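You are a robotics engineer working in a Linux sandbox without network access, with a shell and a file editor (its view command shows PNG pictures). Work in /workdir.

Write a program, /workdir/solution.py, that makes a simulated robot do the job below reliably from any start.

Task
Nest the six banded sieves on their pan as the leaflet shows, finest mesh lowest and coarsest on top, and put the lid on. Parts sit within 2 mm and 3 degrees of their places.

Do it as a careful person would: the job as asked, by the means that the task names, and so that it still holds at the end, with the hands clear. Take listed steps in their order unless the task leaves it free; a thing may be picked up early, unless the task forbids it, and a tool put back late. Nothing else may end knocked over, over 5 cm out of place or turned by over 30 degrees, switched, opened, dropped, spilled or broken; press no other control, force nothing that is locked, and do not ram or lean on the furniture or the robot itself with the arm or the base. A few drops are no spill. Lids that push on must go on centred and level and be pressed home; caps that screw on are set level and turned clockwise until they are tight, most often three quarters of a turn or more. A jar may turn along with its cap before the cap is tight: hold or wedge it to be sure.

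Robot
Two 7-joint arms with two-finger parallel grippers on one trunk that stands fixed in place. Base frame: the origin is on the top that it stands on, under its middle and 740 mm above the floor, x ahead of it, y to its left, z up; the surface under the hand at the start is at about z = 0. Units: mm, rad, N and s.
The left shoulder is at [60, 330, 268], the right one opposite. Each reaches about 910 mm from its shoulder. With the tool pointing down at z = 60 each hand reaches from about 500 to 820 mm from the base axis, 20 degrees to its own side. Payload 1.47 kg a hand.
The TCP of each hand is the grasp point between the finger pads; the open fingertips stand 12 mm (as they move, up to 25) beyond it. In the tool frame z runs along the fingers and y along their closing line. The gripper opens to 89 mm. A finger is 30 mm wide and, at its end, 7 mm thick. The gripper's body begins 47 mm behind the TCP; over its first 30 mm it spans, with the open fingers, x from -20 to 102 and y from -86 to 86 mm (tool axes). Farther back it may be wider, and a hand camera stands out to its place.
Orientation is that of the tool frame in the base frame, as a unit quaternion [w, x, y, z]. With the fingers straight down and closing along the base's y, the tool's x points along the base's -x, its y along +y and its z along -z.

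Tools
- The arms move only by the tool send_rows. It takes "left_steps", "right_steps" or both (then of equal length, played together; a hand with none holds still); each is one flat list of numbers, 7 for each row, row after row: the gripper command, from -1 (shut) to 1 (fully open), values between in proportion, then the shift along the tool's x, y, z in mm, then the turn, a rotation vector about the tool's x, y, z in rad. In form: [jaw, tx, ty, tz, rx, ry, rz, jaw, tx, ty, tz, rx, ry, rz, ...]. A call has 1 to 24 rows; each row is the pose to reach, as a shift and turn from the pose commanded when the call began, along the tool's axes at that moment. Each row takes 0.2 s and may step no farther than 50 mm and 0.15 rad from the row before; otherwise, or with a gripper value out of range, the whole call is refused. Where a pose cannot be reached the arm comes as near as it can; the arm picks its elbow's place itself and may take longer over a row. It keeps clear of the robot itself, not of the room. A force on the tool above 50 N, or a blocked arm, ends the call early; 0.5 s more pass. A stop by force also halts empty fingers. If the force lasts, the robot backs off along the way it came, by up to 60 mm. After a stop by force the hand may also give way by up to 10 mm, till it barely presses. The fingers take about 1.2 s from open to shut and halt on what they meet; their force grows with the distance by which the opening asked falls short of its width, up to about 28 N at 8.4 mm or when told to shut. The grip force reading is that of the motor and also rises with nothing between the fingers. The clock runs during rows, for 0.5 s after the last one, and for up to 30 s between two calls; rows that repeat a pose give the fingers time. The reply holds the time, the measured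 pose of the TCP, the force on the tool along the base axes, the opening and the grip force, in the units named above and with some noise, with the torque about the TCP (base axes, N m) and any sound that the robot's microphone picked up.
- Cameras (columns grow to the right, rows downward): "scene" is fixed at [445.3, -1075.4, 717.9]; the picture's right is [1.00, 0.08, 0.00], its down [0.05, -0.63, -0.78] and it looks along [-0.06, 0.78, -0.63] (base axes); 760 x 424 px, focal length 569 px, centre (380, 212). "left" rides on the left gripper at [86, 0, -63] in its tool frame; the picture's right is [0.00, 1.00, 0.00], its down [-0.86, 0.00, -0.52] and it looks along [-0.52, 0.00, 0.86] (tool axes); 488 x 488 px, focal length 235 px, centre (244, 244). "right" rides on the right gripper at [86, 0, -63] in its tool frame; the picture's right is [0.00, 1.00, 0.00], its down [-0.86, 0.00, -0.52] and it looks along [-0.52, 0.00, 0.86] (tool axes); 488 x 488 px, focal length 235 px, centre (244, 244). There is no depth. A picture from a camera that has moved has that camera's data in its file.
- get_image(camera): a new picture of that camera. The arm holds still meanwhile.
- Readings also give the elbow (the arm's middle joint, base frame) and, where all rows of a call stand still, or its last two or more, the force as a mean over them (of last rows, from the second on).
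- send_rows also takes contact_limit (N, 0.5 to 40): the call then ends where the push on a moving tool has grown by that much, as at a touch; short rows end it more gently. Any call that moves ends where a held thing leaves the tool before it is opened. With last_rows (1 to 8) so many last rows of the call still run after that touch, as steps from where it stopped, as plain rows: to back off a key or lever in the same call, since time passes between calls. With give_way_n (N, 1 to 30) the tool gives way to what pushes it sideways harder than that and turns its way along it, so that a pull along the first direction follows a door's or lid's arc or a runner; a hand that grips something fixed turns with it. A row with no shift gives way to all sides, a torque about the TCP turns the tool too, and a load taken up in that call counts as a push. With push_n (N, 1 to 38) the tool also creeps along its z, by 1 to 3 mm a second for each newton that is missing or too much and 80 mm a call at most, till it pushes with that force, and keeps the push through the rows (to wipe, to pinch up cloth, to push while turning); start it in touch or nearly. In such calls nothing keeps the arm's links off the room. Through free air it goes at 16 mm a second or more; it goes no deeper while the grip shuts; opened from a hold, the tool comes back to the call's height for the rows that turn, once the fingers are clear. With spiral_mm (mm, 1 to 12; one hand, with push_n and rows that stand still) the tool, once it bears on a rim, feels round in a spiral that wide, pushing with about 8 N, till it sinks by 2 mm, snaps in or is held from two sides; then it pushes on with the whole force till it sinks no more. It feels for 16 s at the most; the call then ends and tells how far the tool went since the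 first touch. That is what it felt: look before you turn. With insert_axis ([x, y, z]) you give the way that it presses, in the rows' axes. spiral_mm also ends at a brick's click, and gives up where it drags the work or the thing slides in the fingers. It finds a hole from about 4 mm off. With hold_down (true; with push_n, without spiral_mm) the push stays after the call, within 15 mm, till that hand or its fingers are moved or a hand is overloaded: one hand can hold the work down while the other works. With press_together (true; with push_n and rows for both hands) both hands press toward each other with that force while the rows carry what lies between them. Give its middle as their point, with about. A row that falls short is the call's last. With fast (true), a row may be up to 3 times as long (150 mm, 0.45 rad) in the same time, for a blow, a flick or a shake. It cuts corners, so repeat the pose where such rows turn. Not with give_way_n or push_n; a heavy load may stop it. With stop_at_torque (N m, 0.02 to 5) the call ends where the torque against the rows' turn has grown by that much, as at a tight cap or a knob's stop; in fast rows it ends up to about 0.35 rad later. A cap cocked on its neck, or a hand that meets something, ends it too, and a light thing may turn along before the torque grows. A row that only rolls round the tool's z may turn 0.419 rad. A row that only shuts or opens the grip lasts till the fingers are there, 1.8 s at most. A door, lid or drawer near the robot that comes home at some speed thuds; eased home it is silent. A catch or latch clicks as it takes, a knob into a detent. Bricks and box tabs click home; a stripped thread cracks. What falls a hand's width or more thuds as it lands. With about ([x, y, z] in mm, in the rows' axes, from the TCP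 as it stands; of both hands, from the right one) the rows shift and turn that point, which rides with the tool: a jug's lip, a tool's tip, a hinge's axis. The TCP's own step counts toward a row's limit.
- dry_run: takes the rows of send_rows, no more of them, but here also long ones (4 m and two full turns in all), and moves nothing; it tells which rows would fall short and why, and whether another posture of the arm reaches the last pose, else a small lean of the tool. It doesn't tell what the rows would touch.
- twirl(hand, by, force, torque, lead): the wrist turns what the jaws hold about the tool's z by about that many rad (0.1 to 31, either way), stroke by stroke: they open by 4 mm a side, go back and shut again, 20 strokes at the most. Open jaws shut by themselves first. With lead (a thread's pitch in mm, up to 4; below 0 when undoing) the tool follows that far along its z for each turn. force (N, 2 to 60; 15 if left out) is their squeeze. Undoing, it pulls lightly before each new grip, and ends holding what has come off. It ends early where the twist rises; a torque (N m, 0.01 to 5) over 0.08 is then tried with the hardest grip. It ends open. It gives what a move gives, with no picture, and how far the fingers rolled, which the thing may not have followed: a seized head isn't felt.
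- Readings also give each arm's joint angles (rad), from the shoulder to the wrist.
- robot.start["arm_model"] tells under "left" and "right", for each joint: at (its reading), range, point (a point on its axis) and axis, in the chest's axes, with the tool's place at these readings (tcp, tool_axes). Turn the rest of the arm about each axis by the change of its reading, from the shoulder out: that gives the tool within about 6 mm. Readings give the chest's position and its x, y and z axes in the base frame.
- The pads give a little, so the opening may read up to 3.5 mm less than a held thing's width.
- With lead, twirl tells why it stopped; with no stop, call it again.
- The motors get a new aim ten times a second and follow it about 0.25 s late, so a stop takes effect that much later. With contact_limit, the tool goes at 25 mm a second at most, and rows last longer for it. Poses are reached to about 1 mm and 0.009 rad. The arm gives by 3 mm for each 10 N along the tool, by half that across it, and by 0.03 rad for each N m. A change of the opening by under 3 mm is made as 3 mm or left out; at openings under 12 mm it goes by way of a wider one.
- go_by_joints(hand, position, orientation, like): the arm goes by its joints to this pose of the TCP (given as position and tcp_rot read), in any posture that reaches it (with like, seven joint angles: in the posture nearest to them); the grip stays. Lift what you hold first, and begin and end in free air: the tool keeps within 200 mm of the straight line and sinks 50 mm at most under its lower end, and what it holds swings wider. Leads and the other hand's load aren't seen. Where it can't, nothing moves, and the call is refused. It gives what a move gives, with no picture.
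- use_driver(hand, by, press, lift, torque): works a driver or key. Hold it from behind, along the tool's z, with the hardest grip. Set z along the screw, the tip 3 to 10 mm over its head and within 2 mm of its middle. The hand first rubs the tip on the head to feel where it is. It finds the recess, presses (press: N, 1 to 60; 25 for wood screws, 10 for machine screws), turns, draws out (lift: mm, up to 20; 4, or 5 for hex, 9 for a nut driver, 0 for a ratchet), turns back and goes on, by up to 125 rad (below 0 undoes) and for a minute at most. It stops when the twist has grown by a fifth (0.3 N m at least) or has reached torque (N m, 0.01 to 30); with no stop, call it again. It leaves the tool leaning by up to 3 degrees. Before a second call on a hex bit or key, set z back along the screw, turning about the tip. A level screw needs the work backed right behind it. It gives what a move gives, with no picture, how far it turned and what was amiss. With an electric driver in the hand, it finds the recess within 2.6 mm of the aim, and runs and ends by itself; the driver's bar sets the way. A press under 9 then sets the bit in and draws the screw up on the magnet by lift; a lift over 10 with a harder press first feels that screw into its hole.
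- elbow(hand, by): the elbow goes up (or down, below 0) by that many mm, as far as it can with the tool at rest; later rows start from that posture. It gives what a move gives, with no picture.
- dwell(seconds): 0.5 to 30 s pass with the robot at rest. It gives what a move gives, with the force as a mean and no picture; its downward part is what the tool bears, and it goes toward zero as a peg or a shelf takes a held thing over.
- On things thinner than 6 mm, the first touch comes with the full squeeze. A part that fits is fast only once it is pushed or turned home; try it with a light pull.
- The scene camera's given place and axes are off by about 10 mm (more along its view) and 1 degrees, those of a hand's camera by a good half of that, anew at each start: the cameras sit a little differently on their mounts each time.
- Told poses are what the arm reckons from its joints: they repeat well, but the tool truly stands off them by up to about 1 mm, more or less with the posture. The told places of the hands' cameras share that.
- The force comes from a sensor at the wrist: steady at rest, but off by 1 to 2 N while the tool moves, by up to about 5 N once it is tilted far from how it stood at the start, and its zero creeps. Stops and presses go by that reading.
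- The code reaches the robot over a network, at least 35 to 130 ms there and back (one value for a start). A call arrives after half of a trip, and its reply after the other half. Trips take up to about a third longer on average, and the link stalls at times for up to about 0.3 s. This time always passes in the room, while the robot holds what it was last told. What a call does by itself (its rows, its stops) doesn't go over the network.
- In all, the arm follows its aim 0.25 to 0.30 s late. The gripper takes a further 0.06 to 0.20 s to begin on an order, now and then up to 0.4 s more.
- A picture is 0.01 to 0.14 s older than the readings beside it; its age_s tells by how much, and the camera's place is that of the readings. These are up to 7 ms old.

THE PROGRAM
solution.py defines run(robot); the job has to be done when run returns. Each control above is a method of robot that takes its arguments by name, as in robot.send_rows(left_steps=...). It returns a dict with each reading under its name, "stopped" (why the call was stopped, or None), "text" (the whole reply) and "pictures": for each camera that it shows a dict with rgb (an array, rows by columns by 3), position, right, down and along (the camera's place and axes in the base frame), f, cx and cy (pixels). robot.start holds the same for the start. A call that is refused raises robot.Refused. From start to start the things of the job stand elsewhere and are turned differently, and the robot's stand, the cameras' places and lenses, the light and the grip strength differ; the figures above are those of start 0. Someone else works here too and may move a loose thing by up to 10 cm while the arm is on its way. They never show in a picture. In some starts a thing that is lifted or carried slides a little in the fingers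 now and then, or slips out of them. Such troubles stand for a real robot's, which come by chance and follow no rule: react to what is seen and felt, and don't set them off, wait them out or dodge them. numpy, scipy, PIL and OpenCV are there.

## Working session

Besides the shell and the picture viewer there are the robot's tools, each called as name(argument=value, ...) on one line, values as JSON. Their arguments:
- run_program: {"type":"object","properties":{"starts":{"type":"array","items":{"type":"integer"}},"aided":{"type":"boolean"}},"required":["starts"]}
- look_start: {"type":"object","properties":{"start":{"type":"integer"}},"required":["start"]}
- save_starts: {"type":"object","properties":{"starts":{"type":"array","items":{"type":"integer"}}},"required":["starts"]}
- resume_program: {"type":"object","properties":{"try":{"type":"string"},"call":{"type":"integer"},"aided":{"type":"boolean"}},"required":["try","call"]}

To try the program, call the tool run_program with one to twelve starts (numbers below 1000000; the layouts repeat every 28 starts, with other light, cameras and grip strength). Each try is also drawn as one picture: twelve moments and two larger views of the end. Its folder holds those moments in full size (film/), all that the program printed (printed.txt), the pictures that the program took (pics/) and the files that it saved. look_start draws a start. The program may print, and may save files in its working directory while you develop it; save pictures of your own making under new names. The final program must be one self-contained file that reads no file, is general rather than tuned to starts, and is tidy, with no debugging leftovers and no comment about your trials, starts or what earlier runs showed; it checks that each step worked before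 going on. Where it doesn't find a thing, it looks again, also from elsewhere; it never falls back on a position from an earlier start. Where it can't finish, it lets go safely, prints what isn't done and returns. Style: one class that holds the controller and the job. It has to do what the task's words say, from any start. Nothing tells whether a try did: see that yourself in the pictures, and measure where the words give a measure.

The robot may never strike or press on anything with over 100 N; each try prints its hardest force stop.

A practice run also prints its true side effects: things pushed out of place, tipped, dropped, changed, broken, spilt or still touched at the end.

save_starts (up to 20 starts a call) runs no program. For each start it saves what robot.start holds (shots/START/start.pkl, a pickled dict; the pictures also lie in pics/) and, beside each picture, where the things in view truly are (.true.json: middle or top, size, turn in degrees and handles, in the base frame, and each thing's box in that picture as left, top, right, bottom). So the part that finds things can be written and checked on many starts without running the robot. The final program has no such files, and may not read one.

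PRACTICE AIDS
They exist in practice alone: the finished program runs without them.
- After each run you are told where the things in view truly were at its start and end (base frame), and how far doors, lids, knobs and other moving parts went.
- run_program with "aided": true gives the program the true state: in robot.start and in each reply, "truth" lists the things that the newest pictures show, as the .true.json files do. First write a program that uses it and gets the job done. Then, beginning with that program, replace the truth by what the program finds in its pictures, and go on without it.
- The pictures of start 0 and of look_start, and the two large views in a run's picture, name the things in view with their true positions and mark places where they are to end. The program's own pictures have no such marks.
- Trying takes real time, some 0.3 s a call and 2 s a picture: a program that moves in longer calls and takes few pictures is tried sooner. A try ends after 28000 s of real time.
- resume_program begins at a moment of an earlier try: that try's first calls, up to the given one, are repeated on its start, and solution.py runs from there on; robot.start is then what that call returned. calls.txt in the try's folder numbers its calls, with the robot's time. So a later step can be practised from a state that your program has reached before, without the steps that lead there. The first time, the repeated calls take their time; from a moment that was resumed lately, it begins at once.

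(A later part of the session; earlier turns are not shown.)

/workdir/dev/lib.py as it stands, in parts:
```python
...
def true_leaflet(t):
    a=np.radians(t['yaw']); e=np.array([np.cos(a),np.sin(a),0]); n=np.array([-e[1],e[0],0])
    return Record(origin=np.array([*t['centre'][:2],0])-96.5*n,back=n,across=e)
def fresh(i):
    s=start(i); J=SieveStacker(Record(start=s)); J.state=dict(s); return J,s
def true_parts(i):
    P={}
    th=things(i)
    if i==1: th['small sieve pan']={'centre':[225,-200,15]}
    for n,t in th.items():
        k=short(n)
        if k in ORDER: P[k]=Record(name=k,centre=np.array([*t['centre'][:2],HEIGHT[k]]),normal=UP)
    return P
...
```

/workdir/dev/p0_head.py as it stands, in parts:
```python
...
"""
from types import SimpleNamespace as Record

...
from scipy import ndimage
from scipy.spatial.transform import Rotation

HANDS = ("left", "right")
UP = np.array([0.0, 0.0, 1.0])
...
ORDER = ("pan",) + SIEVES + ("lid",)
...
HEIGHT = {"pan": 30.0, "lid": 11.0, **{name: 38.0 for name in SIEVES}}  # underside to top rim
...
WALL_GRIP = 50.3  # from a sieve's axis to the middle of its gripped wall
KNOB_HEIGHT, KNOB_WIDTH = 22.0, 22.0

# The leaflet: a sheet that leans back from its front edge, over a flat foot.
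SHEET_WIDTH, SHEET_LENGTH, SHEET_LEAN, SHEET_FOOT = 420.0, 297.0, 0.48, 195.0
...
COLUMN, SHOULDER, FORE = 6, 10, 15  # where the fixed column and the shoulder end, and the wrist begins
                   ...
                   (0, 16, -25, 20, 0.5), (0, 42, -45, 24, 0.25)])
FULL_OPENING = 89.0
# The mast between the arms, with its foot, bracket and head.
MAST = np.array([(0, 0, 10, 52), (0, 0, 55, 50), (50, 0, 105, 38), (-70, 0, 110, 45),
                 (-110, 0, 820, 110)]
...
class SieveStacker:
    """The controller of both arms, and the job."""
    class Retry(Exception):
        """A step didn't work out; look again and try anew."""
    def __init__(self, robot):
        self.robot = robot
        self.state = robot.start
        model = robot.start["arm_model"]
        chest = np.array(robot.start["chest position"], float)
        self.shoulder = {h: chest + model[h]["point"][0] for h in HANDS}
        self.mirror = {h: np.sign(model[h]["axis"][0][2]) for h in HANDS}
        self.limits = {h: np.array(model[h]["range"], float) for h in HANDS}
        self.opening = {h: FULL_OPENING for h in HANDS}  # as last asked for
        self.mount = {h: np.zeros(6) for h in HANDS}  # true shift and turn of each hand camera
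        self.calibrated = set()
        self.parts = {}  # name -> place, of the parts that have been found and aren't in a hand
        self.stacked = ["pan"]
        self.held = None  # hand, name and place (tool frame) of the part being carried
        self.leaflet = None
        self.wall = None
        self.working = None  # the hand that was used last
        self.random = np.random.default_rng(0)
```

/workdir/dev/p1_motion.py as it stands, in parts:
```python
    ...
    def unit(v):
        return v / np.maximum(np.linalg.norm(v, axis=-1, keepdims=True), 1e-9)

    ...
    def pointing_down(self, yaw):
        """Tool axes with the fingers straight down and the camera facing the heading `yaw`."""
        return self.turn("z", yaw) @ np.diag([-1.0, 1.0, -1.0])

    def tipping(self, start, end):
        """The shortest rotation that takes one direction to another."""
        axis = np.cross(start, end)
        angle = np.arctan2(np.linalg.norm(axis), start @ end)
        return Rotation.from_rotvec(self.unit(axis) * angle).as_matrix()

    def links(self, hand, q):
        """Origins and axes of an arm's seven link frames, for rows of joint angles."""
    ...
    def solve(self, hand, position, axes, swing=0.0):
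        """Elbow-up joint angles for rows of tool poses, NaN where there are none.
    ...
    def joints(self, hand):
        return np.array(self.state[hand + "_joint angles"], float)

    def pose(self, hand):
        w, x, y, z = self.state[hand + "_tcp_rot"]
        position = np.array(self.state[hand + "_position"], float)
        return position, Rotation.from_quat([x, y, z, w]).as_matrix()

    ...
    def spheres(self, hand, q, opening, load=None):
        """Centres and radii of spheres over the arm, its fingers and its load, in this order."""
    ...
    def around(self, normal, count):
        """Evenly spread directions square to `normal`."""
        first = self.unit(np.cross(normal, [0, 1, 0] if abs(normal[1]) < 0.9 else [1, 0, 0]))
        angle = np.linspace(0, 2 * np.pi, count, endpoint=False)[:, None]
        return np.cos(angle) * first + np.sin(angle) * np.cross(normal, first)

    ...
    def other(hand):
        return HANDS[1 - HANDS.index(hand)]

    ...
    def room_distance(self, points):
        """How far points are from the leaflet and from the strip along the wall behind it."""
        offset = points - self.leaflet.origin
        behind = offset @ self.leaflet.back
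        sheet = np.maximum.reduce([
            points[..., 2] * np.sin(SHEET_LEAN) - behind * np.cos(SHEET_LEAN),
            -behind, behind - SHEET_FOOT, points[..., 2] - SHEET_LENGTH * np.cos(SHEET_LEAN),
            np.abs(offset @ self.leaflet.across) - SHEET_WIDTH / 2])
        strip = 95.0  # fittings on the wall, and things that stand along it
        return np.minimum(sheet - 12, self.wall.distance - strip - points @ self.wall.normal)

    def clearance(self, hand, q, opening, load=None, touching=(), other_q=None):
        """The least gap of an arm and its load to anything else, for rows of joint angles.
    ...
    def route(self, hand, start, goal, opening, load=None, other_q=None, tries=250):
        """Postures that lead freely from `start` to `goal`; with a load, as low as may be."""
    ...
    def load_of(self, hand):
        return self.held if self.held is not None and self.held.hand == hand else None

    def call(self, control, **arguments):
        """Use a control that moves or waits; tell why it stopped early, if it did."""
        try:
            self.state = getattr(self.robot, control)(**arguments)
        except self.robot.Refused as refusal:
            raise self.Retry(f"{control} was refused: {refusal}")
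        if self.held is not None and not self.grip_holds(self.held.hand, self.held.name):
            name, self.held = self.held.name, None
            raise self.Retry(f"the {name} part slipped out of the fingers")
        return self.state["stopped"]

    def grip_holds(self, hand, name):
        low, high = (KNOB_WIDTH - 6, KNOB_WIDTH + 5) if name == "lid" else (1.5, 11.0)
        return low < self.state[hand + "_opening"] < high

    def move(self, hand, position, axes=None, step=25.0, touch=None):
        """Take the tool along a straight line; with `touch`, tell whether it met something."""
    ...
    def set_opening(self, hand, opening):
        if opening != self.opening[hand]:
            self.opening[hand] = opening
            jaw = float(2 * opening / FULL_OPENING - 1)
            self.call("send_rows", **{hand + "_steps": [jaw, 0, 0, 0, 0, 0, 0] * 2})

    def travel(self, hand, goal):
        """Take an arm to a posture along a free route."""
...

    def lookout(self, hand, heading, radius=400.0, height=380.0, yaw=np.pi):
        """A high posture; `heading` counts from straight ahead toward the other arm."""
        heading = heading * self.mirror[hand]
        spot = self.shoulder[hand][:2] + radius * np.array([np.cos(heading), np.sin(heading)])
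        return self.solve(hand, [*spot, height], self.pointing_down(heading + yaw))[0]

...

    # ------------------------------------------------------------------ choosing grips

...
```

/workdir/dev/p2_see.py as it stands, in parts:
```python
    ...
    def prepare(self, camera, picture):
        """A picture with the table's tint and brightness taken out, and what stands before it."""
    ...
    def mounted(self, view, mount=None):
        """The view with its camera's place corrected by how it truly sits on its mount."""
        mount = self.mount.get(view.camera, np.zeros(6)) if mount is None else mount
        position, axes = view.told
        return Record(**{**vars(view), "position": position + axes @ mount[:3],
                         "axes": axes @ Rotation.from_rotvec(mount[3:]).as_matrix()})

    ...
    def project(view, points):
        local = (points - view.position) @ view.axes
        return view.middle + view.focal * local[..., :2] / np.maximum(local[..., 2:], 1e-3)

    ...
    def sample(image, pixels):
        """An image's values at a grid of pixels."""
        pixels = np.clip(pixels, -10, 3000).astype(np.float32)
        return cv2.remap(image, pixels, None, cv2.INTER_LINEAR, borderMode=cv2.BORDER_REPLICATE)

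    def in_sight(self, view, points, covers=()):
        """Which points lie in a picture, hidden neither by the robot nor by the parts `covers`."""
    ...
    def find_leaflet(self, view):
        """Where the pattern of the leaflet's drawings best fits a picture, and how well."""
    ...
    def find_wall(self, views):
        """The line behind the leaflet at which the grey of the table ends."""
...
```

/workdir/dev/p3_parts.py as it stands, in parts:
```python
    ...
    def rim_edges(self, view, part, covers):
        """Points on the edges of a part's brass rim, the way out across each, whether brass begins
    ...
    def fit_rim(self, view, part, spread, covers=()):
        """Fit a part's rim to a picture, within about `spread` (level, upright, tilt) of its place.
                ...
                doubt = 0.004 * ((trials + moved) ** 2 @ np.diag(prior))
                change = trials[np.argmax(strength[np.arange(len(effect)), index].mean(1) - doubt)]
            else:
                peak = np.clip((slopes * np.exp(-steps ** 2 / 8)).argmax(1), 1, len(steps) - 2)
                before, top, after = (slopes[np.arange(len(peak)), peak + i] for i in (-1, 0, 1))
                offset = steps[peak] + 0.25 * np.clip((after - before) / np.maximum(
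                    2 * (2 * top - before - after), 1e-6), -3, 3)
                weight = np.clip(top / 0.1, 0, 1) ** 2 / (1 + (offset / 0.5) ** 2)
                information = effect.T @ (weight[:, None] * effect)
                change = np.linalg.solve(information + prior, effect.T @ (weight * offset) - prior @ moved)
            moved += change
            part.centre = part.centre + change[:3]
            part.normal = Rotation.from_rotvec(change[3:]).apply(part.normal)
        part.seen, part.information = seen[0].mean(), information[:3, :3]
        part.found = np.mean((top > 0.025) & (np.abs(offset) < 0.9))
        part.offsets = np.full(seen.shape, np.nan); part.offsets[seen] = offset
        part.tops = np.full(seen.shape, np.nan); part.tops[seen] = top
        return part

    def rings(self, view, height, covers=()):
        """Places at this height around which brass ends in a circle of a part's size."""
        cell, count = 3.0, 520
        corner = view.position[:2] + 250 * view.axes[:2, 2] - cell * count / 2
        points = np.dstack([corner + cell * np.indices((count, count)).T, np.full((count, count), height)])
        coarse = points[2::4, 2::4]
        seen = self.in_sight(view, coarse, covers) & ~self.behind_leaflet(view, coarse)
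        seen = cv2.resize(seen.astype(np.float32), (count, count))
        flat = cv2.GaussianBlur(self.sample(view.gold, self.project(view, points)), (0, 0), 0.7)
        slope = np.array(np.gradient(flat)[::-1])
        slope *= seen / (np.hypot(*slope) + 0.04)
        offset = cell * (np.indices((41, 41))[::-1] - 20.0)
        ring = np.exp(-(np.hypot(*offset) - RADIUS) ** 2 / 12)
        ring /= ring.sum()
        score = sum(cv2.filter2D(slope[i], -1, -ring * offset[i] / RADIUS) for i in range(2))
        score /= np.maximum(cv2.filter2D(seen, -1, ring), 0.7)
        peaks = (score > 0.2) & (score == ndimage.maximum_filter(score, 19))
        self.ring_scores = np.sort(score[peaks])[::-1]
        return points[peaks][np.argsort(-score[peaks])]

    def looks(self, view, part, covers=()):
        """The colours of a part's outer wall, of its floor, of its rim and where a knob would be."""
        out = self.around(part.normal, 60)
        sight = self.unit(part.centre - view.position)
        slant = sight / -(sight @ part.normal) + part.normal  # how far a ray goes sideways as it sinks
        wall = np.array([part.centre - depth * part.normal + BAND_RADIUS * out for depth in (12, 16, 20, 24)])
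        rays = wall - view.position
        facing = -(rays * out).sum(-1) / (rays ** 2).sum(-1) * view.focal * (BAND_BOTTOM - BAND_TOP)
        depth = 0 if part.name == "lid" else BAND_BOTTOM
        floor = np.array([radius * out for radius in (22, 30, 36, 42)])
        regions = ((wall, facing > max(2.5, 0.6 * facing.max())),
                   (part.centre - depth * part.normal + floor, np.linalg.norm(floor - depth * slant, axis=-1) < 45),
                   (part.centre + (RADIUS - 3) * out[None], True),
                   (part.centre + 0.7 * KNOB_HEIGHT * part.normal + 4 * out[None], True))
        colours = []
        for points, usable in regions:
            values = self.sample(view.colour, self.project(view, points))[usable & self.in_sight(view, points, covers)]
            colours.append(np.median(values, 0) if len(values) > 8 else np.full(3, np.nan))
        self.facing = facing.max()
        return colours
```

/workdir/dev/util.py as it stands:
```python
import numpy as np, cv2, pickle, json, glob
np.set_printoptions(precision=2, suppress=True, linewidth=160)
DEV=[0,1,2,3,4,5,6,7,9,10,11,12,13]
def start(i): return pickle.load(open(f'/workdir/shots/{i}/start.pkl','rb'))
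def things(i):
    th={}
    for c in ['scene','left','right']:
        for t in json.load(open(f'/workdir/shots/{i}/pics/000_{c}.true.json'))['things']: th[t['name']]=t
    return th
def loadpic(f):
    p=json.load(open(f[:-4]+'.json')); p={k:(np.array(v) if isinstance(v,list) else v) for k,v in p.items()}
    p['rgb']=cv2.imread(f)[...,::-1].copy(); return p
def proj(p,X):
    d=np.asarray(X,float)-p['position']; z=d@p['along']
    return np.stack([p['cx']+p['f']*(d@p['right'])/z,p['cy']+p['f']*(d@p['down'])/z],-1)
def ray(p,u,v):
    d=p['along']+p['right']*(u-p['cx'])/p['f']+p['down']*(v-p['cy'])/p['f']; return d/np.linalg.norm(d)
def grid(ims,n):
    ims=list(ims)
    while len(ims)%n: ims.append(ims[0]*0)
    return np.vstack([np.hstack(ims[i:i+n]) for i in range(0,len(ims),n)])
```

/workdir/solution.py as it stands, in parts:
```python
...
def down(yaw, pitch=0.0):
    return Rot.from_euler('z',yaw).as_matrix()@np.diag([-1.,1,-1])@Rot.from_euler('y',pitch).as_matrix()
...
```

```bash
cd /workdir && python3 - <<'EOF'
s=open('dev/p3_parts.py').read()
s=s[:s.index('    def looks(')]
s=s.replace('''        self.ring_scores = np.sort(score[peaks])[::-1]
        return points[peaks][np.argsort(-score[peaks])]
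''','''        return list(zip(score[peaks], points[peaks]))
''').replace("score > 0.2)","score > 0.25)")
s=s.replace('''                information = effect.T @ (weight[:, None] * effect)
                change = np.linalg.solve(information + prior, effect.T @ (weight * offset) - prior @ moved)
''','''                change = np.linalg.solve(effect.T @ (weight[:, None] * effect) + prior,
                                         effect.T @ (weight * offset) - prior @ moved)
''').replace("part.seen, part.information = seen[0].mean(), information[:3, :3]","part.seen = seen[0].mean()")
s+='''    def recognise(self, view, part, covers=()):
        """Which part the colours at this place show; None where the picture doesn't tell."""
        out = self.around(part.normal, 60)
        sight = self.unit(part.centre - view.position)
        slant = sight / -(sight @ part.normal) + part.normal  # how far a ray goes sideways as it sinks

        def colour(points, usable=True):
            values = self.sample(view.colour, self.project(view, points))
            values = values[usable & self.in_sight(view, points, covers)]
            red, green, blue = np.median(values, 0) + 0.01 if len(values) > 8 else np.full(3, np.nan)
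            total = red + green + blue
            return Record(light=total / 3, red=(red - green) / total, yellow=(green - blue) / total)

        depth = 0 if part.name == "lid" else BAND_BOTTOM
        disc = np.array([radius * out for radius in (22, 30, 36, 42)])
        floor = colour(part.centre - depth * part.normal + disc, np.linalg.norm(disc - depth * slant, axis=-1) < 45)
        golden = floor.yellow > 0.07 or floor.light > 1.2
        if part.name == "lid":
            knob = colour(part.centre + 0.7 * KNOB_HEIGHT * part.normal + 4 * out[None])
            return "lid" if golden and knob.yellow < 0.06 and knob.light < 0.9 * floor.light else None
        wall = np.array([part.centre - depth * part.normal + BAND_RADIUS * out for depth in (12, 16, 20, 24)])
        rays = wall - view.position
        facing = -(self.unit(rays) * out).sum(-1)
        width = facing * (BAND_BOTTOM - BAND_TOP) * view.focal / np.linalg.norm(rays, axis=-1)
        band = colour(wall, (width > 3) & (facing > max(0.15, 0.7 * facing.max())))
        grey = abs(band.red) < 0.04 and abs(band.yellow) < 0.05 and not golden
        tests = {"red": band.red > 0.08 and band.yellow < 0.5 * band.red,
                 "blue": band.yellow < -0.04,
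                 "green": band.red < -0.035 and band.yellow > 0.03,
                 "yellow": band.yellow > 0.1 and band.red > 0 and floor.yellow < 0.05 and not golden,
                 "pan": band.yellow > max(0.07, band.red) and band.red > 0.03 and golden,
                 "white": grey and band.light > 0.75,
                 "black": grey and band.light < 0.45}
        self.debug = band, floor, facing.max()
        return next((name for name, passed in tests.items() if passed), None)

    def covers_of(self, view, centre):
        """The known parts, in a hand or not, that may hide a rim at this place."""
        parts = [part for part in self.parts.values() if np.linalg.norm(part.centre - centre) > 60]
        return parts + ([self.held_place()] if self.held is not None else [])

    def sightings(self, view):
        """The parts that a picture shows, standing on the table or on top of the stack."""
        load = [self.held_place()] if self.held is not None else []
        top = self.stacked[-1]
        levels = [(0.0, ("lid", "red", "pan", "yellow"))]
        if top != "pan":
            levels.append((self.rim_height(top) - HEIGHT[top], (top,)))
        found = []
        for base, shapes in levels:
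            spots = [ring for height in (12, 28, 44) for ring in self.rings(view, base + height, load)]
            for _, spot in sorted(spots, key=lambda ring: -ring[0]):
                ray = (spot - view.position) / (view.position[2] - spot[2])
                if np.hypot(*ray[:2]) > 1.5 or any(
                        np.linalg.norm(view.position + ray * (view.position[2] - part.centre[2]) - part.centre) < 50
                        for part in found):
                    continue
                fits = []
                for shape in shapes:
                    for depth in (0, BAND_BOTTOM) if shape in ("pan", "yellow") else (0,):
                        centre = view.position + ray * (view.position[2] - base - HEIGHT[shape] + depth) + depth * UP
                        part = self.fit_rim(view, Record(name=shape, centre=centre, normal=UP), (5, 5, 0.01), load)
                        if part is not None and part.seen > 0.5 and part.found > (0.8 if shape == "lid" else 0.4):
                            part.name = self.recognise(view, part, load)
                            if part.name == shape or (base == 0 and shape == "red" and part.name not in shapes + (None,)):
                                fits.append(part)
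                if fits:
                    part = max(fits, key=lambda fit: fit.found)
                    ray = part.centre - view.position
                    part.centre = view.position + ray * (base + HEIGHT[part.name] - view.position[2]) / ray[2]
                    part.normal = UP
                    found.append(part)
        return found

    @staticmethod
    def rim_height(name):
        """How high the top rim of a part is in the finished stack."""
        return SKIRT + sum(HEIGHT[below] - SKIRT for below in ORDER[:ORDER.index(name) + 1])

'''
open('dev/p3_parts.py','w').write(s)
EOF
cat > dev/t_sight.py <<'EOF'
exec(open('dev/lib.py').read())
for i in DEV:
    J,s=fresh(i); J.leaflet=true_leaflet(things(i)['sieve stack leaflet']); P=true_parts(i)
    for c in HANDS:
        v=J.prepare(c,s['pictures'][c]); t=time.time(); S=J.sightings(v); t=time.time()-t
        hit={p.name for p in S}
        miss=['%s(%.2f,%.1f)'%(k,J.rim_edges(v,p,())[3][0].mean(),np.hypot(*(p.centre-v.position)[:2])/(v.position[2]-38)) for k,p in P.items() if k not in hit and J.rim_edges(v,p,())[3][0].mean()>.5]
        print(i,c,'; '.join('%s f%.2f e%.0f'%(p.name,p.found,np.linalg.norm(p.centre-P[p.name].centre)) for p in S),'MISS',*miss,'%.1fs'%t)
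EOF
python3 dev/t_sight.py
```

```text
0 left pan f0.44 e5; lid f0.98 e1; red f0.47 e3; yellow f0.59 e4 MISS green(1.00,0.3) 1.1s
0 right lid f1.00 e8; pan f0.60 e10; red f0.50 e10; white f0.65 e5 MISS yellow(1.00,0.3) 1.1s
1 left yellow f0.65 e6 MISS green(0.82,0.2) 0.7s
1 right lid f1.00 e11; white f0.66 e6 MISS 0.4s
2 left red f0.91 e6; pan f0.69 e5 MISS green(0.66,0.2) 0.6s
2 right red f0.75 e8; white f0.50 e2; pan f0.70 e9; yellow f0.74 e6 MISS 1.0s
3 left lid f1.00 e5 MISS red(1.00,0.1) 1.3s
3 right lid f1.00 e2; yellow f0.82 e6 MISS white(1.00,0.2) 0.8s
4 left pan f0.56 e3; green f0.62 e4 MISS black(1.00,0.1) 0.9s
4 right lid f1.00 e9; white f0.62 e6; yellow f0.51 e10 MISS 0.6s
5 left red f0.77 e9; green f0.87 e6 MISS blue(1.00,0.2) 1.4s
5 right lid f1.00 e6 MISS red(0.63,1.8) 0.5s
6 left red f0.58 e6; blue f0.83 e3 MISS black(1.00,0.4) 1.0s
6 right lid f1.00 e11; red f0.51 e18; pan f0.57 e19 MISS white(0.59,0.3) 1.0s
7 left pan f0.66 e3; blue f0.99 e3; green f0.65 e4; yellow f0.77 e3 MISS 1.0s
7 right lid f1.00 e5; red f0.52 e3; white f0.65 e2 MISS 0.7s
9 left lid f1.00 e3 MISS red(0.89,0.2) 1.0s
9 right lid f1.00 e8; yellow f0.68 e4 MISS white(0.71,0.3) 0.6s
10 left green f0.96 e8 MISS 1.4s
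10 right pan f0.69 e12; lid f1.00 e9; red f0.63 e10; green f0.69 e14 MISS yellow(1.00,0.3) 1.3s
11 left red f0.91 e6; lid f0.93 e7 MISS 0.7s
11 right lid f1.00 e6; pan f0.73 e2; yellow f0.62 e2 MISS white(1.00,0.1) 1.0s
12 left red f0.95 e6; green f1.00 e4 MISS black(1.00,0.1) 0.6s
12 right lid f1.00 e5; red f0.48 e4 MISS 0.8s
13 left  MISS green(0.81,0.3) black(1.00,0.3) 1.3s
13 right white f0.72 e14; yellow f0.58 e17 MISS lid(0.79,2.0) 0.4s
```

```bash
cd /workdir && python3 - <<'EOF'
s=open('dev/p1_motion.py').read()
s=s.replace('''        strip = 95.0  # fittings on the wall, and things that stand along it
''','''        strip = np.where(points[..., 2] < 150, 115.0, 80.0)  # things along the wall, and fittings on it
''')
a=s.index('    def lookout(self'); b=s.index('    # ------------------------------------------------------------------ choosing grips')
s=s[:a]+'''    def high_postures(self, hand, heading, radius, height, roll):
        """Postures with the fingers straight down. `heading` counts from straight ahead toward the
        other arm, `roll` from the turn of the hand at which its camera looks back at the shoulder."""
        heading, radius, height, roll = (a.ravel() for a in np.meshgrid(heading, radius, height, roll))
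        heading = heading * self.mirror[hand]
        spots = self.shoulder[hand][:2] + radius[:, None] * np.c_[np.cos(heading), np.sin(heading)]
        return self.solve(hand, np.c_[spots, height], self.pointing_down(heading + np.pi + roll))

    def rest_posture(self, hand):
        """Where an arm waits: drawn in, and turned to its own side as far as the wall lets it."""
        options = self.high_postures(hand, np.arange(0.6, -1.45, -0.1), 270.0, 440.0, self.mirror[hand] * -1.4)
        centres, radii = self.spheres(hand, options, FULL_OPENING)
        free = (self.room_distance(centres) - radii)[:, FORE:].min(1) > 30
        return options[-1] if free.all() else options[max(np.argmin(free) - 1, 0)]

    def make_way_for(self, hand):
        self.working = hand
        self.travel(self.other(hand), self.rest_posture(self.other(hand)))

    # ------------------------------------------------------------------ choosing grips

    @staticmethod
    def grip_on(hand, name, side):
        """A part's place in the tool frame: a sieve is held by its wall, the lid by its knob."""
        centre = [0, 0, 29.0] if name == "lid" else [0, side * WALL_GRIP, 2.0]
        return Record(hand=hand, name=name, centre=np.array(centre, float), normal=-UP)

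    @staticmethod
    def opening_for(name):
        return KNOB_WIDTH + 20 if name == "lid" else 24.0

    def approaches(self, grip, place, lifts):
        """Ways for a hand to be at a part's place with this grip, and to be straight above it.

        `lifts` pairs each height with whether the hand holds the part there. Gives the tool's axes
        and the posture at each lift for every way that is free, the best way first.
        """
        hand = grip.hand
        yaw, swing = (a.ravel() for a in np.meshgrid(np.arange(36) * np.pi / 18, [0, -0.4, 0.4, -0.8, 0.8]))
        axes = self.tipping(UP, place.normal) @ self.pointing_down(yaw)
        position = place.centre - axes @ grip.centre
        touching = [name for name, part in self.parts.items() if np.hypot(*(part.centre - place.centre)[:2]) < 100]
        rest = self.rest_posture(self.other(hand))
        gap, postures = np.full(len(yaw), np.inf), {}
        for lift, loaded in lifts:
            q = postures[lift] = self.solve(hand, position + lift * place.normal, axes, swing)
            q[gap < 0] = np.nan
            gap = np.minimum(gap, self.clearance(hand, q, self.opening_for(grip.name),
                                                 grip if loaded else None, touching, rest))
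        cost = (60 / (np.clip(gap, 0, 40) + 4) + 4 * np.abs(swing) + 0.3 * np.abs(q[:, 6]) ** 2
                + 8 * np.maximum(q[:, 3] - 2.85, 0) + 3 * np.maximum(1.2 - q[:, 3], 0))
        return [Record(cost=cost[i], axes=axes[i], q={lift: q[i] for lift, q in postures.items()})
                for i in np.argsort(cost) if gap[i] > 2]

    def ways_onto(self, grip, seat):
        return self.approaches(grip, seat, [(lift, True) for lift in (0, HOVER, 25, ABOVE_SEAT)])

    def plan_transfer(self, part, seat):
        """The grip, lift and postures with which to take a part and bring it over a seat."""
        options = []
        for hand in HANDS:
            for side in (1,) if part.name == "lid" else (1, -1):
                grip = self.grip_on(hand, part.name, side)
                puts = self.ways_onto(grip, seat)
                for lift, penalty in ((HOVER, 0), (LOW_LIFT, 6)) if puts else ():
                    picks = self.approaches(grip, part, [(0, True), (LOW_LIFT, True), (HOVER, lift == HOVER)])
                    for pick, put in product(picks[:12], puts[:6]):
                        cost = pick.cost + put.cost + 0.5 * abs(pick.q[0][6] - put.q[0][6]) + penalty
                        cost += 2.5 * (hand != self.working) + 2.5 * (hand not in self.calibrated)
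                        options.append(Record(cost=cost, grip=grip, pick=pick, put=put, lift=lift))
        options.sort(key=lambda option: option.cost)
        for plan in options[:3] + options[3::max(len(options) // 16, 1)]:
            hand = plan.grip.hand
            rest = self.rest_posture(self.other(hand))
            if self.route(hand, plan.pick.q[plan.lift], plan.put.q[ABOVE_SEAT], 5.0, plan.grip, rest) is not None:
                return plan
        return None

'''
open('dev/p1_motion.py','w').write(s)
s=open('dev/p0_head.py').read()
s=s.replace("from types import","from itertools import product\nfrom types import")
s=s.replace("# The leaflet: a sheet","""# Heights over a part's place: to look at it, to leave from under an overhang, and to align it.
HOVER, LOW_LIFT, ABOVE_SEAT = 70, 30, 50

# The leaflet: a sheet""")
s=s.replace("(50, 0, 105, 38), (-70, 0, 110, 45),","(58, 12, 102, 24), (58, -12, 102, 24), (25, 0, 102, 32), (-70, 0, 110, 45),")
s=s.replace("        self.random =","        self.lookouts = None\n        self.random =")
open('dev/p0_head.py','w').write(s)
EOF
cat > dev/p4_job.py <<'EOF'
    # ------------------------------------------------------------------ looking for things

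    def study_room(self):
        """Find the leaflet and the wall, which the arms have to keep clear of."""
        views = [self.prepare(camera, picture) for camera, picture in self.robot.start["pictures"].items()]
        for attempt in range(4):
            matches = [(view.camera, self.find_leaflet(view)) for view in views]
            matches = sorted((match for match in matches if match[1]), key=lambda match: -match[1].score)
            if matches and matches[0][1].score > 0.55 - 0.03 * attempt:
                best = matches[0][1]
                close_up = [leaflet for camera, leaflet in matches if camera in HANDS and leaflet.score > 0.45
                            and np.linalg.norm(leaflet.origin - best.origin) < 70]
                self.leaflet = (close_up + [best])[0]
                self.wall = self.find_wall(views)
                for view in views:
                    if view.camera in HANDS:
                        self.take_stock(view)
                return
            for hand in HANDS:
                position, axes = self.pose(hand)
                back = self.unit((self.shoulder[hand] - position) * [1, 1, 0])
                self.move(hand, position + 25 * back + 25 * UP, axes)
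            views = [self.look(camera) for camera in HANDS + ("scene",)]
        raise self.Retry("the leaflet is nowhere to be seen")

    def take_stock(self, view):
        """Note the parts that a picture shows in places where they weren't known to be."""
        for part in self.sightings(view):
            known = self.parts.get(part.name)
            if self.held is not None and part.name == self.held.name:
                continue
            if part.name in self.stacked[:-1]:
                continue
            if known is None or np.linalg.norm(known.centre - part.centre) > 25:
                self.note(part)

    def note(self, part):
        """Take this as a part's place; what is stacked under it stands on the same axis."""
        self.parts[part.name] = part
        if part.name == self.stacked[-1]:
            for name in self.stacked[:-1]:
                self.parts[name] = Record(name=name, centre=np.r_[part.centre[:2], self.rim_height(name)], normal=UP)

    def forget(self, name):
        """A part isn't where it was thought to be; the search for it begins there."""
        self.last_place = self.parts[name].centre if name in self.parts else self.last_place
        for name in self.stacked if name in self.stacked else [name]:
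            self.parts.pop(name, None)

    def missing(self):
        return [name for name in ORDER if name not in self.parts and (self.held is None or name != self.held.name)]

    def search(self):
        """Look at the table from above, from one place after another, till every part is found."""
        spots = np.array(list(product(range(-200, 850, 50), range(-850, 850, 50), [HEIGHT["red"]])), float)
        interest = np.exp(-np.linalg.norm(spots - self.last_place, axis=1) / 200) * (self.room_distance(spots) > 20)
        lookouts = []
        for hand in HANDS if self.held is None else [self.held.hand]:
            postures = self.high_postures(hand, np.arange(-1.5, 1.6, 0.25), [300, 420, 540], 330.0, [-2, -1, 0, 1, 2])
            rest = self.rest_posture(self.other(hand))
            postures = postures[self.clearance(hand, postures, FULL_OPENING, self.load_of(hand), other_q=rest) > 25]
            origins, axes = self.links(hand, postures)
            for q, origin, axes in zip(postures, origins[:, 6], axes[:, 6]):
                x, y, z = ((spots - origin) @ axes - CAMERA).T
                slant = np.hypot(x, y) / z
                shown = (slant > 0.45) & (slant < 1.1) & (x < 0) & (np.abs(y) < 0.7 * z - 0.4 * x - 30)
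                lookouts.append(Record(hand=hand, q=q, shown=shown & ((x > -0.65 * z) | (np.abs(y) > 0.55 * z))))
        for _ in range(14):
            if not self.missing() or not lookouts:
                break
            gains = [interest[lookout.shown].sum() * (1.0 if lookout.hand == self.working else 0.6) for lookout in lookouts]
            lookout = lookouts.pop(int(np.argmax(gains)))
            self.make_way_for(lookout.hand)
            if self.route(lookout.hand, self.joints(lookout.hand), lookout.q, FULL_OPENING,
                          self.load_of(lookout.hand)) is not None:
                self.travel(lookout.hand, lookout.q)
                view = self.look(lookout.hand)
                self.take_stock(view)
                interest[lookout.shown] *= np.where(self.in_sight(view, spots[lookout.shown]), 0.1, 0.6)
        if self.missing():
            raise self.Retry("not found: " + ", ".join(self.missing()))

    def measure(self, view, part, spread=(4, 2, 0.02)):
        """Where a part that is thought to be about here truly is, or None if it doesn't show there."""
        covers = self.covers_of(view, part.centre)
        fit = self.fit_rim(view, part, spread, covers)
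        if fit is None or fit.found < 0.45 or self.recognise(view, fit, covers) not in (part.name, None):
            return None
        return fit

    def calibrate(self, hand):
        """Find how a hand's camera truly sits, from pictures of standing parts taken all round."""
        here = self.pose(hand)[0]
        for height, part in product((120, 170, 230), sorted(
                self.parts.values(), key=lambda part: np.linalg.norm(part.centre - here))):
            x, y, _ = part.centre - self.shoulder[hand]
            postures = np.vstack([
                self.high_postures(hand, np.arctan2(y, x) * self.mirror[hand], np.hypot(x, y), height + rise, rolls)
                for rise, rolls in ((100, [1.0, -1.0]), (0, [-2.0, 0.0, 2.0]))])
            if part.name not in self.stacked[1:] and (self.clearance(hand, postures, FULL_OPENING) > 25).all():
                break
        else:
            raise self.Retry(f"no room to calibrate the {hand} camera")
        views = []
        for q in postures:
            self.travel(hand, q)
            self.call("dwell", seconds=0.5)
            views.append(self.look(hand))
        self.fit_mount(hand, views)

    def fit_mount(self, hand, views):
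        standing = [part for part in self.parts.values() if abs(part.centre[2] - HEIGHT[part.name]) < 1]
        for spread in ((8, 8, 0.005), (3, 3, 0.002)):
            marks = []  # a view, the number of a part, and where that part is seen in the camera's axes
            for view, (number, part) in product(map(self.mounted, views), enumerate(standing)):
                ray = part.centre - view.position
                fit = np.hypot(*ray[:2]) < -1.2 * ray[2] and self.measure(view, part, spread)
                if fit and fit.seen > 0.7:
                    marks.append((view, number, (fit.centre - view.position) @ view.axes))

            def misfits(values):
                rows = [values[:6] / np.repeat([8, 0.015], 3),
                        (values[6:] - np.ravel([part.centre[:2] for part in standing])) / 30]
                for view, number, seen in marks:
                    view = self.mounted(view, values[:6])
                    centre = np.r_[values[6 + 2 * number:8 + 2 * number], standing[number].centre[2]]
                    miss, sight = (centre - view.position) @ view.axes - seen, self.unit(seen)
                    rows.append((miss - 0.8 * (miss @ sight) * sight) / (0.0015 * np.linalg.norm(seen)))
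                return np.concatenate(rows)

            start = np.r_[self.mount[hand], np.ravel([part.centre[:2] for part in standing])]
            values = least_squares(misfits, start, loss="soft_l1", x_scale="jac").x
            agreed = np.linalg.norm(misfits(values)[len(values):].reshape(-1, 3), axis=1) < 3
            self.debug = values, misfits(values)[len(values):].reshape(-1, 3), [standing[m[1]].name for m in marks]
            if agreed.sum() < 4:
                self.take_stock(views[0])
                raise self.Retry(f"the {hand} camera's pictures don't agree")
            self.mount[hand] = values[:6]
            for number in {number for _, number, _ in marks}:
                standing[number].centre = np.r_[values[6 + 2 * number:8 + 2 * number], standing[number].centre[2]]
        self.calibrated.add(hand)

    # ------------------------------------------------------------------ taking and placing

    def held_place(self):
        """Where the held part is in the base frame."""
        position, axes = self.pose(self.held.hand)
        return Record(name=self.held.name, centre=position + axes @ self.held.centre, normal=axes @ self.held.normal)

    def seat_for(self, name):
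        """Where a part is when it sits on top of the stack."""
        centre = np.r_[self.parts[self.stacked[-1]].centre[:2], self.rim_height(name)]
        return Record(name=name, centre=centre, normal=UP)

    def sits(self, part):
        miss = part.centre - self.seat_for(part.name).centre
        return np.hypot(*miss[:2]) < 3 and abs(miss[2]) < 2.5 and np.hypot(*part.normal[:2]) < 0.04

    def bring(self, grip, place, lift, **manner):
        """Move a hand so that a part in this grip would be `lift` above a place, and square to it."""
        axes = self.pose(grip.hand)[1]
        axes = self.tipping(axes @ grip.normal, place.normal) @ axes
        return self.move(grip.hand, place.centre + lift * place.normal - axes @ grip.centre, axes, **manner)

    def look_at(self, hand, name):
        """Measure a part anew with a hand's camera; it may have been moved."""
        view = self.look(hand)
        part = self.measure(view, self.parts[name])
        if part is None:
            self.forget(name)
            self.take_stock(view)
            raise self.Retry(f"the {name} part isn't where it was")
        self.note(part)
        return part

    def pick(self, plan):
        grip = plan.grip
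        hand, name = grip.hand, grip.name
        self.set_opening(hand, self.opening_for(name))
        self.travel(hand, plan.pick.q[HOVER])
        self.bring(grip, self.look_at(hand, name), 34)
        part = self.look_at(hand, name)
        if self.bring(grip, part, 0, step=4, touch=5):
            raise self.Retry(f"the fingers met something on their way to the {name} part")
        self.set_opening(hand, 0.0)
        if not self.grip_holds(hand, name):
            raise self.Retry(f"the fingers missed the {name} part")
        position, axes = self.pose(hand)
        self.held = Record(hand=hand, name=name, centre=(part.centre - position) @ axes, normal=part.normal @ axes)
        del self.parts[name]
        self.move(hand, position + plan.lift * part.normal, step=15)

    def check_grip(self, view):
        """Measure how the held part lies in the fingers; it may have slid."""
        position, axes = self.pose(self.held.hand)
        expected = self.held_place()
        fits = [self.fit_rim(view, expected, spread) for spread in ((2, 2, 0.03), (6, 6, 0.15))]
        part = max((fit for fit in fits if fit is not None), key=lambda fit: fit.found, default=None)
        if part is None or part.found < 0.45:
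            raise self.Retry(f"the {self.held.name} part doesn't show in the fingers")
        self.held.centre, self.held.normal = (part.centre - position) @ axes, part.normal @ axes

    def put_on_stack(self, way):
        hand, name, below = self.held.hand, self.held.name, self.stacked[-1]
        self.travel(hand, way.q[ABOVE_SEAT])
        self.call("dwell", seconds=0.5)
        for lift in (32, 19):
            view = self.look(hand)
            self.check_grip(view)
            top = self.measure(view, self.parts[below], (3, 0.3, 0.003))
            if top is None:
                self.forget(below)
                raise self.Retry("the stack isn't where it was")
            self.note(top)
            self.bring(self.held, self.seat_for(name), lift, step=8)
        seat = self.seat_for(name)
        self.bring(self.held, seat, 11, step=4)
        self.bring(self.held, seat, -5, step=2, touch=4)
        if self.held_place().centre[2] > seat.centre[2] + 3:
            raise self.Retry(f"the {name} part caught on the rim")
        self.let_go()
        self.look_at(hand, name)

    def let_go(self):
        """Open the fingers from a part that has been set down, and draw them out."""
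        part, hand, self.held = self.held_place(), self.held.hand, None
        self.parts[part.name] = part
        self.set_opening(hand, self.opening_for(part.name))
        self.rise(hand, HOVER, step=15)

    # ------------------------------------------------------------------ the job

    def step(self):
        """Do what comes next; tell whether the job is done."""
        if self.leaflet is None:
            self.study_room()
        if self.missing():
            self.search()
        if len(self.stacked) == len(ORDER):
            return True
        name = ORDER[len(self.stacked)]
        seat = self.seat_for(name)
        if self.held is not None:
            ways = self.ways_onto(self.held, seat)
            self.put_on_stack(ways[0])
        elif self.sits(self.parts[name]):
            self.stacked.append(name)
        else:
            plan = self.plan_transfer(self.parts[name], seat)
            if plan is None:
                raise self.Retry(f"no way to bring the {name} part to the stack")
            self.make_way_for(plan.grip.hand)
            if plan.grip.hand not in self.calibrated:
                self.calibrate(plan.grip.hand)
            else:
                self.pick(plan)
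                self.put_on_stack(plan.put)
        return False

    def back_off(self):
        """After a trouble: open empty fingers, and take the hand up from whatever it is at."""
        hand = self.working
        if hand is not None:
            if self.held is None:
                self.set_opening(hand, max(self.opening[hand], 24.0))
            if self.clearance(hand, self.joints(hand), self.opening[hand], self.held)[0] < 15:
                self.move(hand, self.pose(hand)[0] + 45 * UP, step=10, touch=15)

    def do_job(self):
        troubles, shaken = 0, False
        while troubles < 8:
            try:
                if shaken:
                    self.back_off()
                shaken = False
                if self.step():
                    print("The sieves are nested on their pan, with the lid on.")
                    break
            except self.Retry as trouble:
                print(f"Trying again: {trouble}.")
                troubles, shaken = troubles + 1, True
        else:
            print("Not done: " + ", ".join(ORDER[len(self.stacked):]) + " not on the stack.")


def run(robot):
    SieveStacker(robot).do_job()
EOF
python3 - <<'EOF'
s=open('/workdir/dev/p0_head.py').read()
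s=s.replace("from scipy.spatial","from scipy.optimize import least_squares\nfrom scipy.spatial")
s=s.replace("        self.lookouts = None\n","        self.last_place = np.array([200.0, 0.0, 0.0])  # around which a search begins\n")
s=s.replace("FULL_OPENING = 89.0\n","FULL_OPENING = 89.0\nCAMERA = np.array([86.0, 0.0, -63.0])  # in the tool frame\n")
open('/workdir/dev/p0_head.py','w').write(s)
s=open('/workdir/dev/p1_motion.py').read()
s=s.replace('''            name, self.held = self.held.name, None
''','''            name, self.last_place, self.held = self.held.name, self.held_place().centre, None
''')
open('/workdir/dev/p1_motion.py','w').write(s)
EOF
cat > dev/wrap.py <<'EOF'


import pickle, time, traceback
np.set_printoptions(precision=2, suppress=True, linewidth=200)
def short(n): return n.split('-')[0] if 'banded' in n else n.split()[-1]
class Dev(SieveStacker):
    n = 0
    log = []
    truth = {}
    def tr(self, reply):
        for t in reply.get('truth', []) or []:
            self.truth[short(t['name'])] = t
    def call(self, control, **a):
        try:
            return super().call(control, **a)
        finally:
            self.n += 1
            s = self.state; h = a.get('hand') or ('left' if 'left_steps' in a else 'right' if 'right_steps' in a else self.working or 'right')
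            extra = ' JERR %.2f' % np.abs(np.array(a['like']) - self.joints(h)).max() if 'like' in a else ''
            print(' #%d t%.1f %s %s p%s q%s F%s o%.1f J%s%s %s' % (self.n, s['time_s'], control[:4], h[0], s[h + '_position'], s[h + '_tcp_rot'], s[h + '_contact_force'], s[h + '_opening'], self.joints(h), extra, s.get('stopped') or ''), s.get('sound') or s.get('sounds') or '')
    def look(self, camera):
        reply = self.robot.get_image(camera=camera); self.n += 1; self.tr(reply)
        print(' #%d look %s' % (self.n, camera))
        self.log.append(dict(n=self.n, camera=camera, state={k: v for k, v in self.state.items() if k not in ('pictures', 'arm_model')}, truth=reply.get('truth'),
                             parts={k: (p.centre, p.normal) for k, p in self.parts.items()}, held=self.held and dict(vars(self.held)), stacked=list(self.stacked),
                             mount={h: m.copy() for h, m in self.mount.items()}, leaflet=self.leaflet, wall=self.wall, why=[f.name for f in traceback.extract_stack()[-3:-1]]))
        return self.prepare(camera, reply['pictures'][camera])
    def say(self, tag, part):
        t = self.truth.get(part.name)
        mid = part.centre - part.normal * (HEIGHT[part.name] / 2 if part.name != 'lid' else -5.5)
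        print('    %s %s c%s tilt%s seen %.2f found %.2f' % (tag, part.name, part.centre, np.degrees(part.normal[:2]), getattr(part, 'seen', 0), getattr(part, 'found', 0)), ('TRUE %s tilt %s err %s' % (t['centre'], t['tilt'], mid - t['centre'])) if t else '')
    def note(self, part):
        self.say('note', part); super().note(part)
    def check_grip(self, view):
        super().check_grip(view); self.say('held', self.held_place()); print('      in tool', self.held.centre, np.degrees(self.held.normal[:2]))
    def fit_mount(self, hand, views):
        try: super().fit_mount(hand, views)
        finally: print('    mount', hand, self.mount[hand][:3], np.degrees(self.mount[hand][3:]), list(zip(self.debug[2], np.linalg.norm(self.debug[1], axis=1).round(1).tolist())))
    def plan_transfer(self, part, seat):
        t = time.process_time(); p = super().plan_transfer(part, seat)
        print('PLAN', part.name, p and (p.grip.hand, p.grip.centre, round(p.pick.cost, 1), round(p.put.cost, 1), p.lift), '%.1fs' % (time.process_time() - t)); return p
    def study_room(self):
        super().study_room(); print('ROOM', self.leaflet, self.wall)
    def let_go(self):
        self.say('release', self.held_place()); super().let_go()
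def run(robot):
    job = Dev(robot); job.tr(robot.start)
    try: job.do_job()
    finally:
        pickle.dump(dict(log=job.log, start={k: v for k, v in robot.start.items() if k != 'pictures'}), open('log.pkl', 'wb'))
EOF
cat > dev/build.sh <<'EOF'
#!/bin/bash
cd /workdir
cat dev/p0_head.py dev/p1_motion.py dev/p2_see.py dev/p3_parts.py dev/p4_job.py > solution.py
[ "$1" = dev ] && cat dev/wrap.py >> solution.py
python3 -m py_compile solution.py && rm -rf __pycache__; wc -l solution.py
EOF
chmod +x dev/build.sh; dev/build.sh dev
cat > dev/t_plan.py <<'EOF'
exec(open('dev/lib.py').read())
for i in DEV:
    J,s=fresh(i); J.study_room(); J.parts=true_parts(i); J.calibrated=set(HANDS); J.working='right'
    info=[]
    for h in HANDS:
        q=J.rest_posture(h); r=J.route(h,J.joints(h),q,89)
        info.append('%s start %.0f rest %.0f %s route %s'%(h,J.clearance(h,J.joints(h),89)[0],J.clearance(h,q,89)[0],q,r and len(r)))
    print('start',i,*info)
    out=[]
    for k in ORDER[1:]:
        t=time.time(); seat=J.seat_for(k)
        p=J.plan_transfer(J.parts[k],seat)
        if p is None: out.append('%s NONE'%k)
        else: out.append('%s %s %.1f/%.1f%s %.1fs'%(k,p.grip.hand[0],p.pick.cost,p.put.cost,'' if p.lift==HOVER else ' LOW',time.time()-t)); J.working=p.grip.hand
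        J.parts[k]=seat; J.stacked.append(k)
    print('    ',' | '.join(out))
EOF
python3 dev/t_plan.py
```

```text
1077 solution.py
start 0 left start 93 rest 32 [ 0.5  -0.61  0.    1.96  0.    1.78  1.4 ] route 1 right start 168 rest 149 [-1.4  -0.61 -0.    1.96 -0.    1.78  1.4 ] route 1
     red r 1.4/1.4 0.3s | blue r 5.2/1.4 0.3s | yellow r 2.5/1.4 0.2s | green r 2.6/1.4 0.3s | white r 1.4/1.4 0.3s | black r 1.9/1.4 0.3s | lid r 1.4/1.4 0.1s
start 1 left start 103 rest 149 [-1.4  -0.61 -0.    1.96 -0.    1.78  1.4 ] route 1 right start 181 rest 149 [-1.4  -0.61 -0.    1.96 -0.    1.78  1.4 ] route 1
     red r 1.5/2.5 0.2s | blue r 1.4/2.1 0.2s | yellow r 1.7/1.6 0.3s | green r 1.4/1.4 0.3s | white r 1.9/1.4 0.3s | black r 6.4/1.4 0.3s | lid r 1.4/1.4 0.2s
start 2 left start 83 rest 44 [ 0.5  -0.61  0.    1.96  0.    1.78  1.4 ] route 1 right start 195 rest 149 [-1.4  -0.61 -0.    1.96 -0.    1.78  1.4 ] route 1
     red r 1.4/1.5 0.3s | blue r 2.5/1.5 0.3s | yellow r 1.4/1.4 0.3s | green r 1.7/1.4 0.3s | white r 1.4/1.4 0.2s | black r 1.4/1.4 0.3s | lid r 1.5/1.4 0.1s
start 3 left start 93 rest 31 [ 0.4  -0.61 -0.    1.97 -0.    1.78  1.4 ] route 1 right start 93 rest 149 [-1.4  -0.61 -0.    1.97 -0.    1.78  1.4 ] route 1
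     red r 2.3/1.9 0.3s | blue NONE | yellow r 1.5/2.0 0.3s | green r 3.9/1.7 0.2s | white r 1.4/1.4 0.3s | black r 1.8/1.4 0.4s | lid r 1.4/1.4 0.3s
start 4 left start 192 rest 149 [-1.4  -0.61 -0.    1.96 -0.    1.78  1.4 ] route 1 right start 174 rest 149 [-1.4  -0.61 -0.    1.96 -0.    1.78  1.4 ] route 1
     red r 1.7/2.5 0.2s | blue r 1.6/2.0 0.3s | yellow r 6.0/1.6 0.2s | green r 1.4/1.4 0.3s | white r 1.9/1.4 0.3s | black r 1.4/1.4 0.4s | lid r 1.4/1.4 0.2s
start 5 left start 128 rest 149 [-1.4  -0.61 -0.    1.96 -0.    1.79  1.4 ] route 1 right start 181 rest 149 [-1.4  -0.61 -0.    1.96 -0.    1.79  1.4 ] route 1
     red r 1.5/2.5 0.3s | blue r 2.3/1.7 0.3s | yellow r 2.5/1.4 0.3s | green r 1.4/1.4 0.3s | white r 3.2/1.4 0.3s | black r 1.4/1.4 0.4s | lid r 1.4/1.4 0.2s
start 6 left start 147 rest 149 [-1.4  -0.61  0.    1.97  0.    1.78  1.4 ] route 1 right start 172 rest 149 [-1.4  -0.61 -0.    1.97 -0.    1.78  1.4 ] route 1
     red r 1.4/1.4 0.3s | blue r 1.8/1.4 0.3s | yellow r 3.5/1.4 0.3s | green r 1.8/1.4 0.3s | white r 3.3/1.4 0.3s | black r 1.5/1.4 0.3s | lid r 1.4/1.4 0.2s
start 7 left start 191 rest 149 [-1.4  -0.61 -0.    1.96 -0.    1.79  1.4 ] route 1 right start 191 rest 149 [-1.4  -0.61 -0.    1.96 -0.    1.79  1.4 ] route 1
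     red r 2.7/2.0 0.2s | blue r 1.5/1.6 0.3s | yellow r 1.4/1.4 0.3s | green r 1.4/1.4 0.3s | white r 1.4/1.4 0.3s | black r 1.4/1.4 0.3s | lid r 1.4/1.4 0.2s
start 9 left start 85 rest 31 [ 0.4  -0.61  0.    1.96  0.    1.78  1.4 ] route 1 right start 184 rest 149 [-1.4  -0.61 -0.    1.96 -0.    1.78  1.4 ] route 1
     red r 1.8/2.7 0.3s | blue r 2.9/1.8 0.2s | yellow r 2.7/1.4 0.4s | green r 1.6/1.4 0.3s | white r 1.9/1.4 0.3s | black l 3.2/1.4 0.3s | lid l 1.4/1.4 0.3s
start 10 left start 142 rest 149 [-1.4  -0.61 -0.    1.96 -0.    1.78  1.4 ] route 1 right start 126 rest 149 [-1.4  -0.61 -0.    1.96 -0.    1.78  1.4 ] route 1
     red r 3.0/2.3 0.2s | blue r 1.5/1.6 0.3s | yellow r 1.7/1.5 0.3s | green r 2.8/1.4 0.3s | white r 1.5/1.4 0.3s | black r 1.5/1.4 0.3s | lid r 2.9/1.4 0.2s
start 11 left start -28 rest -6 [ 0.6  -0.61 -0.    1.96 -0.    1.79  1.4 ] route 2 right start 176 rest 149 [-1.4  -0.61 -0.    1.96 -0.    1.79  1.4 ] route 1
     red r 1.4/1.6 0.3s | blue r 3.7/1.6 0.5s | yellow r 1.4/1.4 0.2s | green r 3.1/1.4 0.3s | white r 1.4/1.4 0.3s | black r 5.8/1.4 0.3s | lid r 1.4/1.4 0.1s
start 12 left start 85 rest 149 [-1.4  -0.61 -0.    1.96 -0.    1.78  1.4 ] route 1 right start 115 rest 149 [-1.4  -0.61 -0.    1.96 -0.    1.78  1.4 ] route 1
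     red r 1.6/1.4 0.3s | blue r 3.3/1.4 0.2s | yellow r 1.4/1.4 0.3s | green r 1.8/1.4 0.3s | white r 5.7/1.4 0.2s | black r 1.7/1.4 0.3s | lid r 1.4/1.4 0.2s
start 13 left start 148 rest 149 [-1.4  -0.61  0.    1.96  0.    1.78  1.4 ] route 1 right start 185 rest 149 [-1.4  -0.61 -0.    1.96 -0.    1.78  1.4 ] route 1
     red r 1.8/2.0 0.2s | blue r 3.0/1.7 LOW 0.2s | yellow r 2.5/1.6 0.2s | green r 1.4/1.4 0.3s | white r 1.4/1.4 0.3s | black r 1.4/1.4 0.3s | lid r 1.8/1.4 0.1s
```

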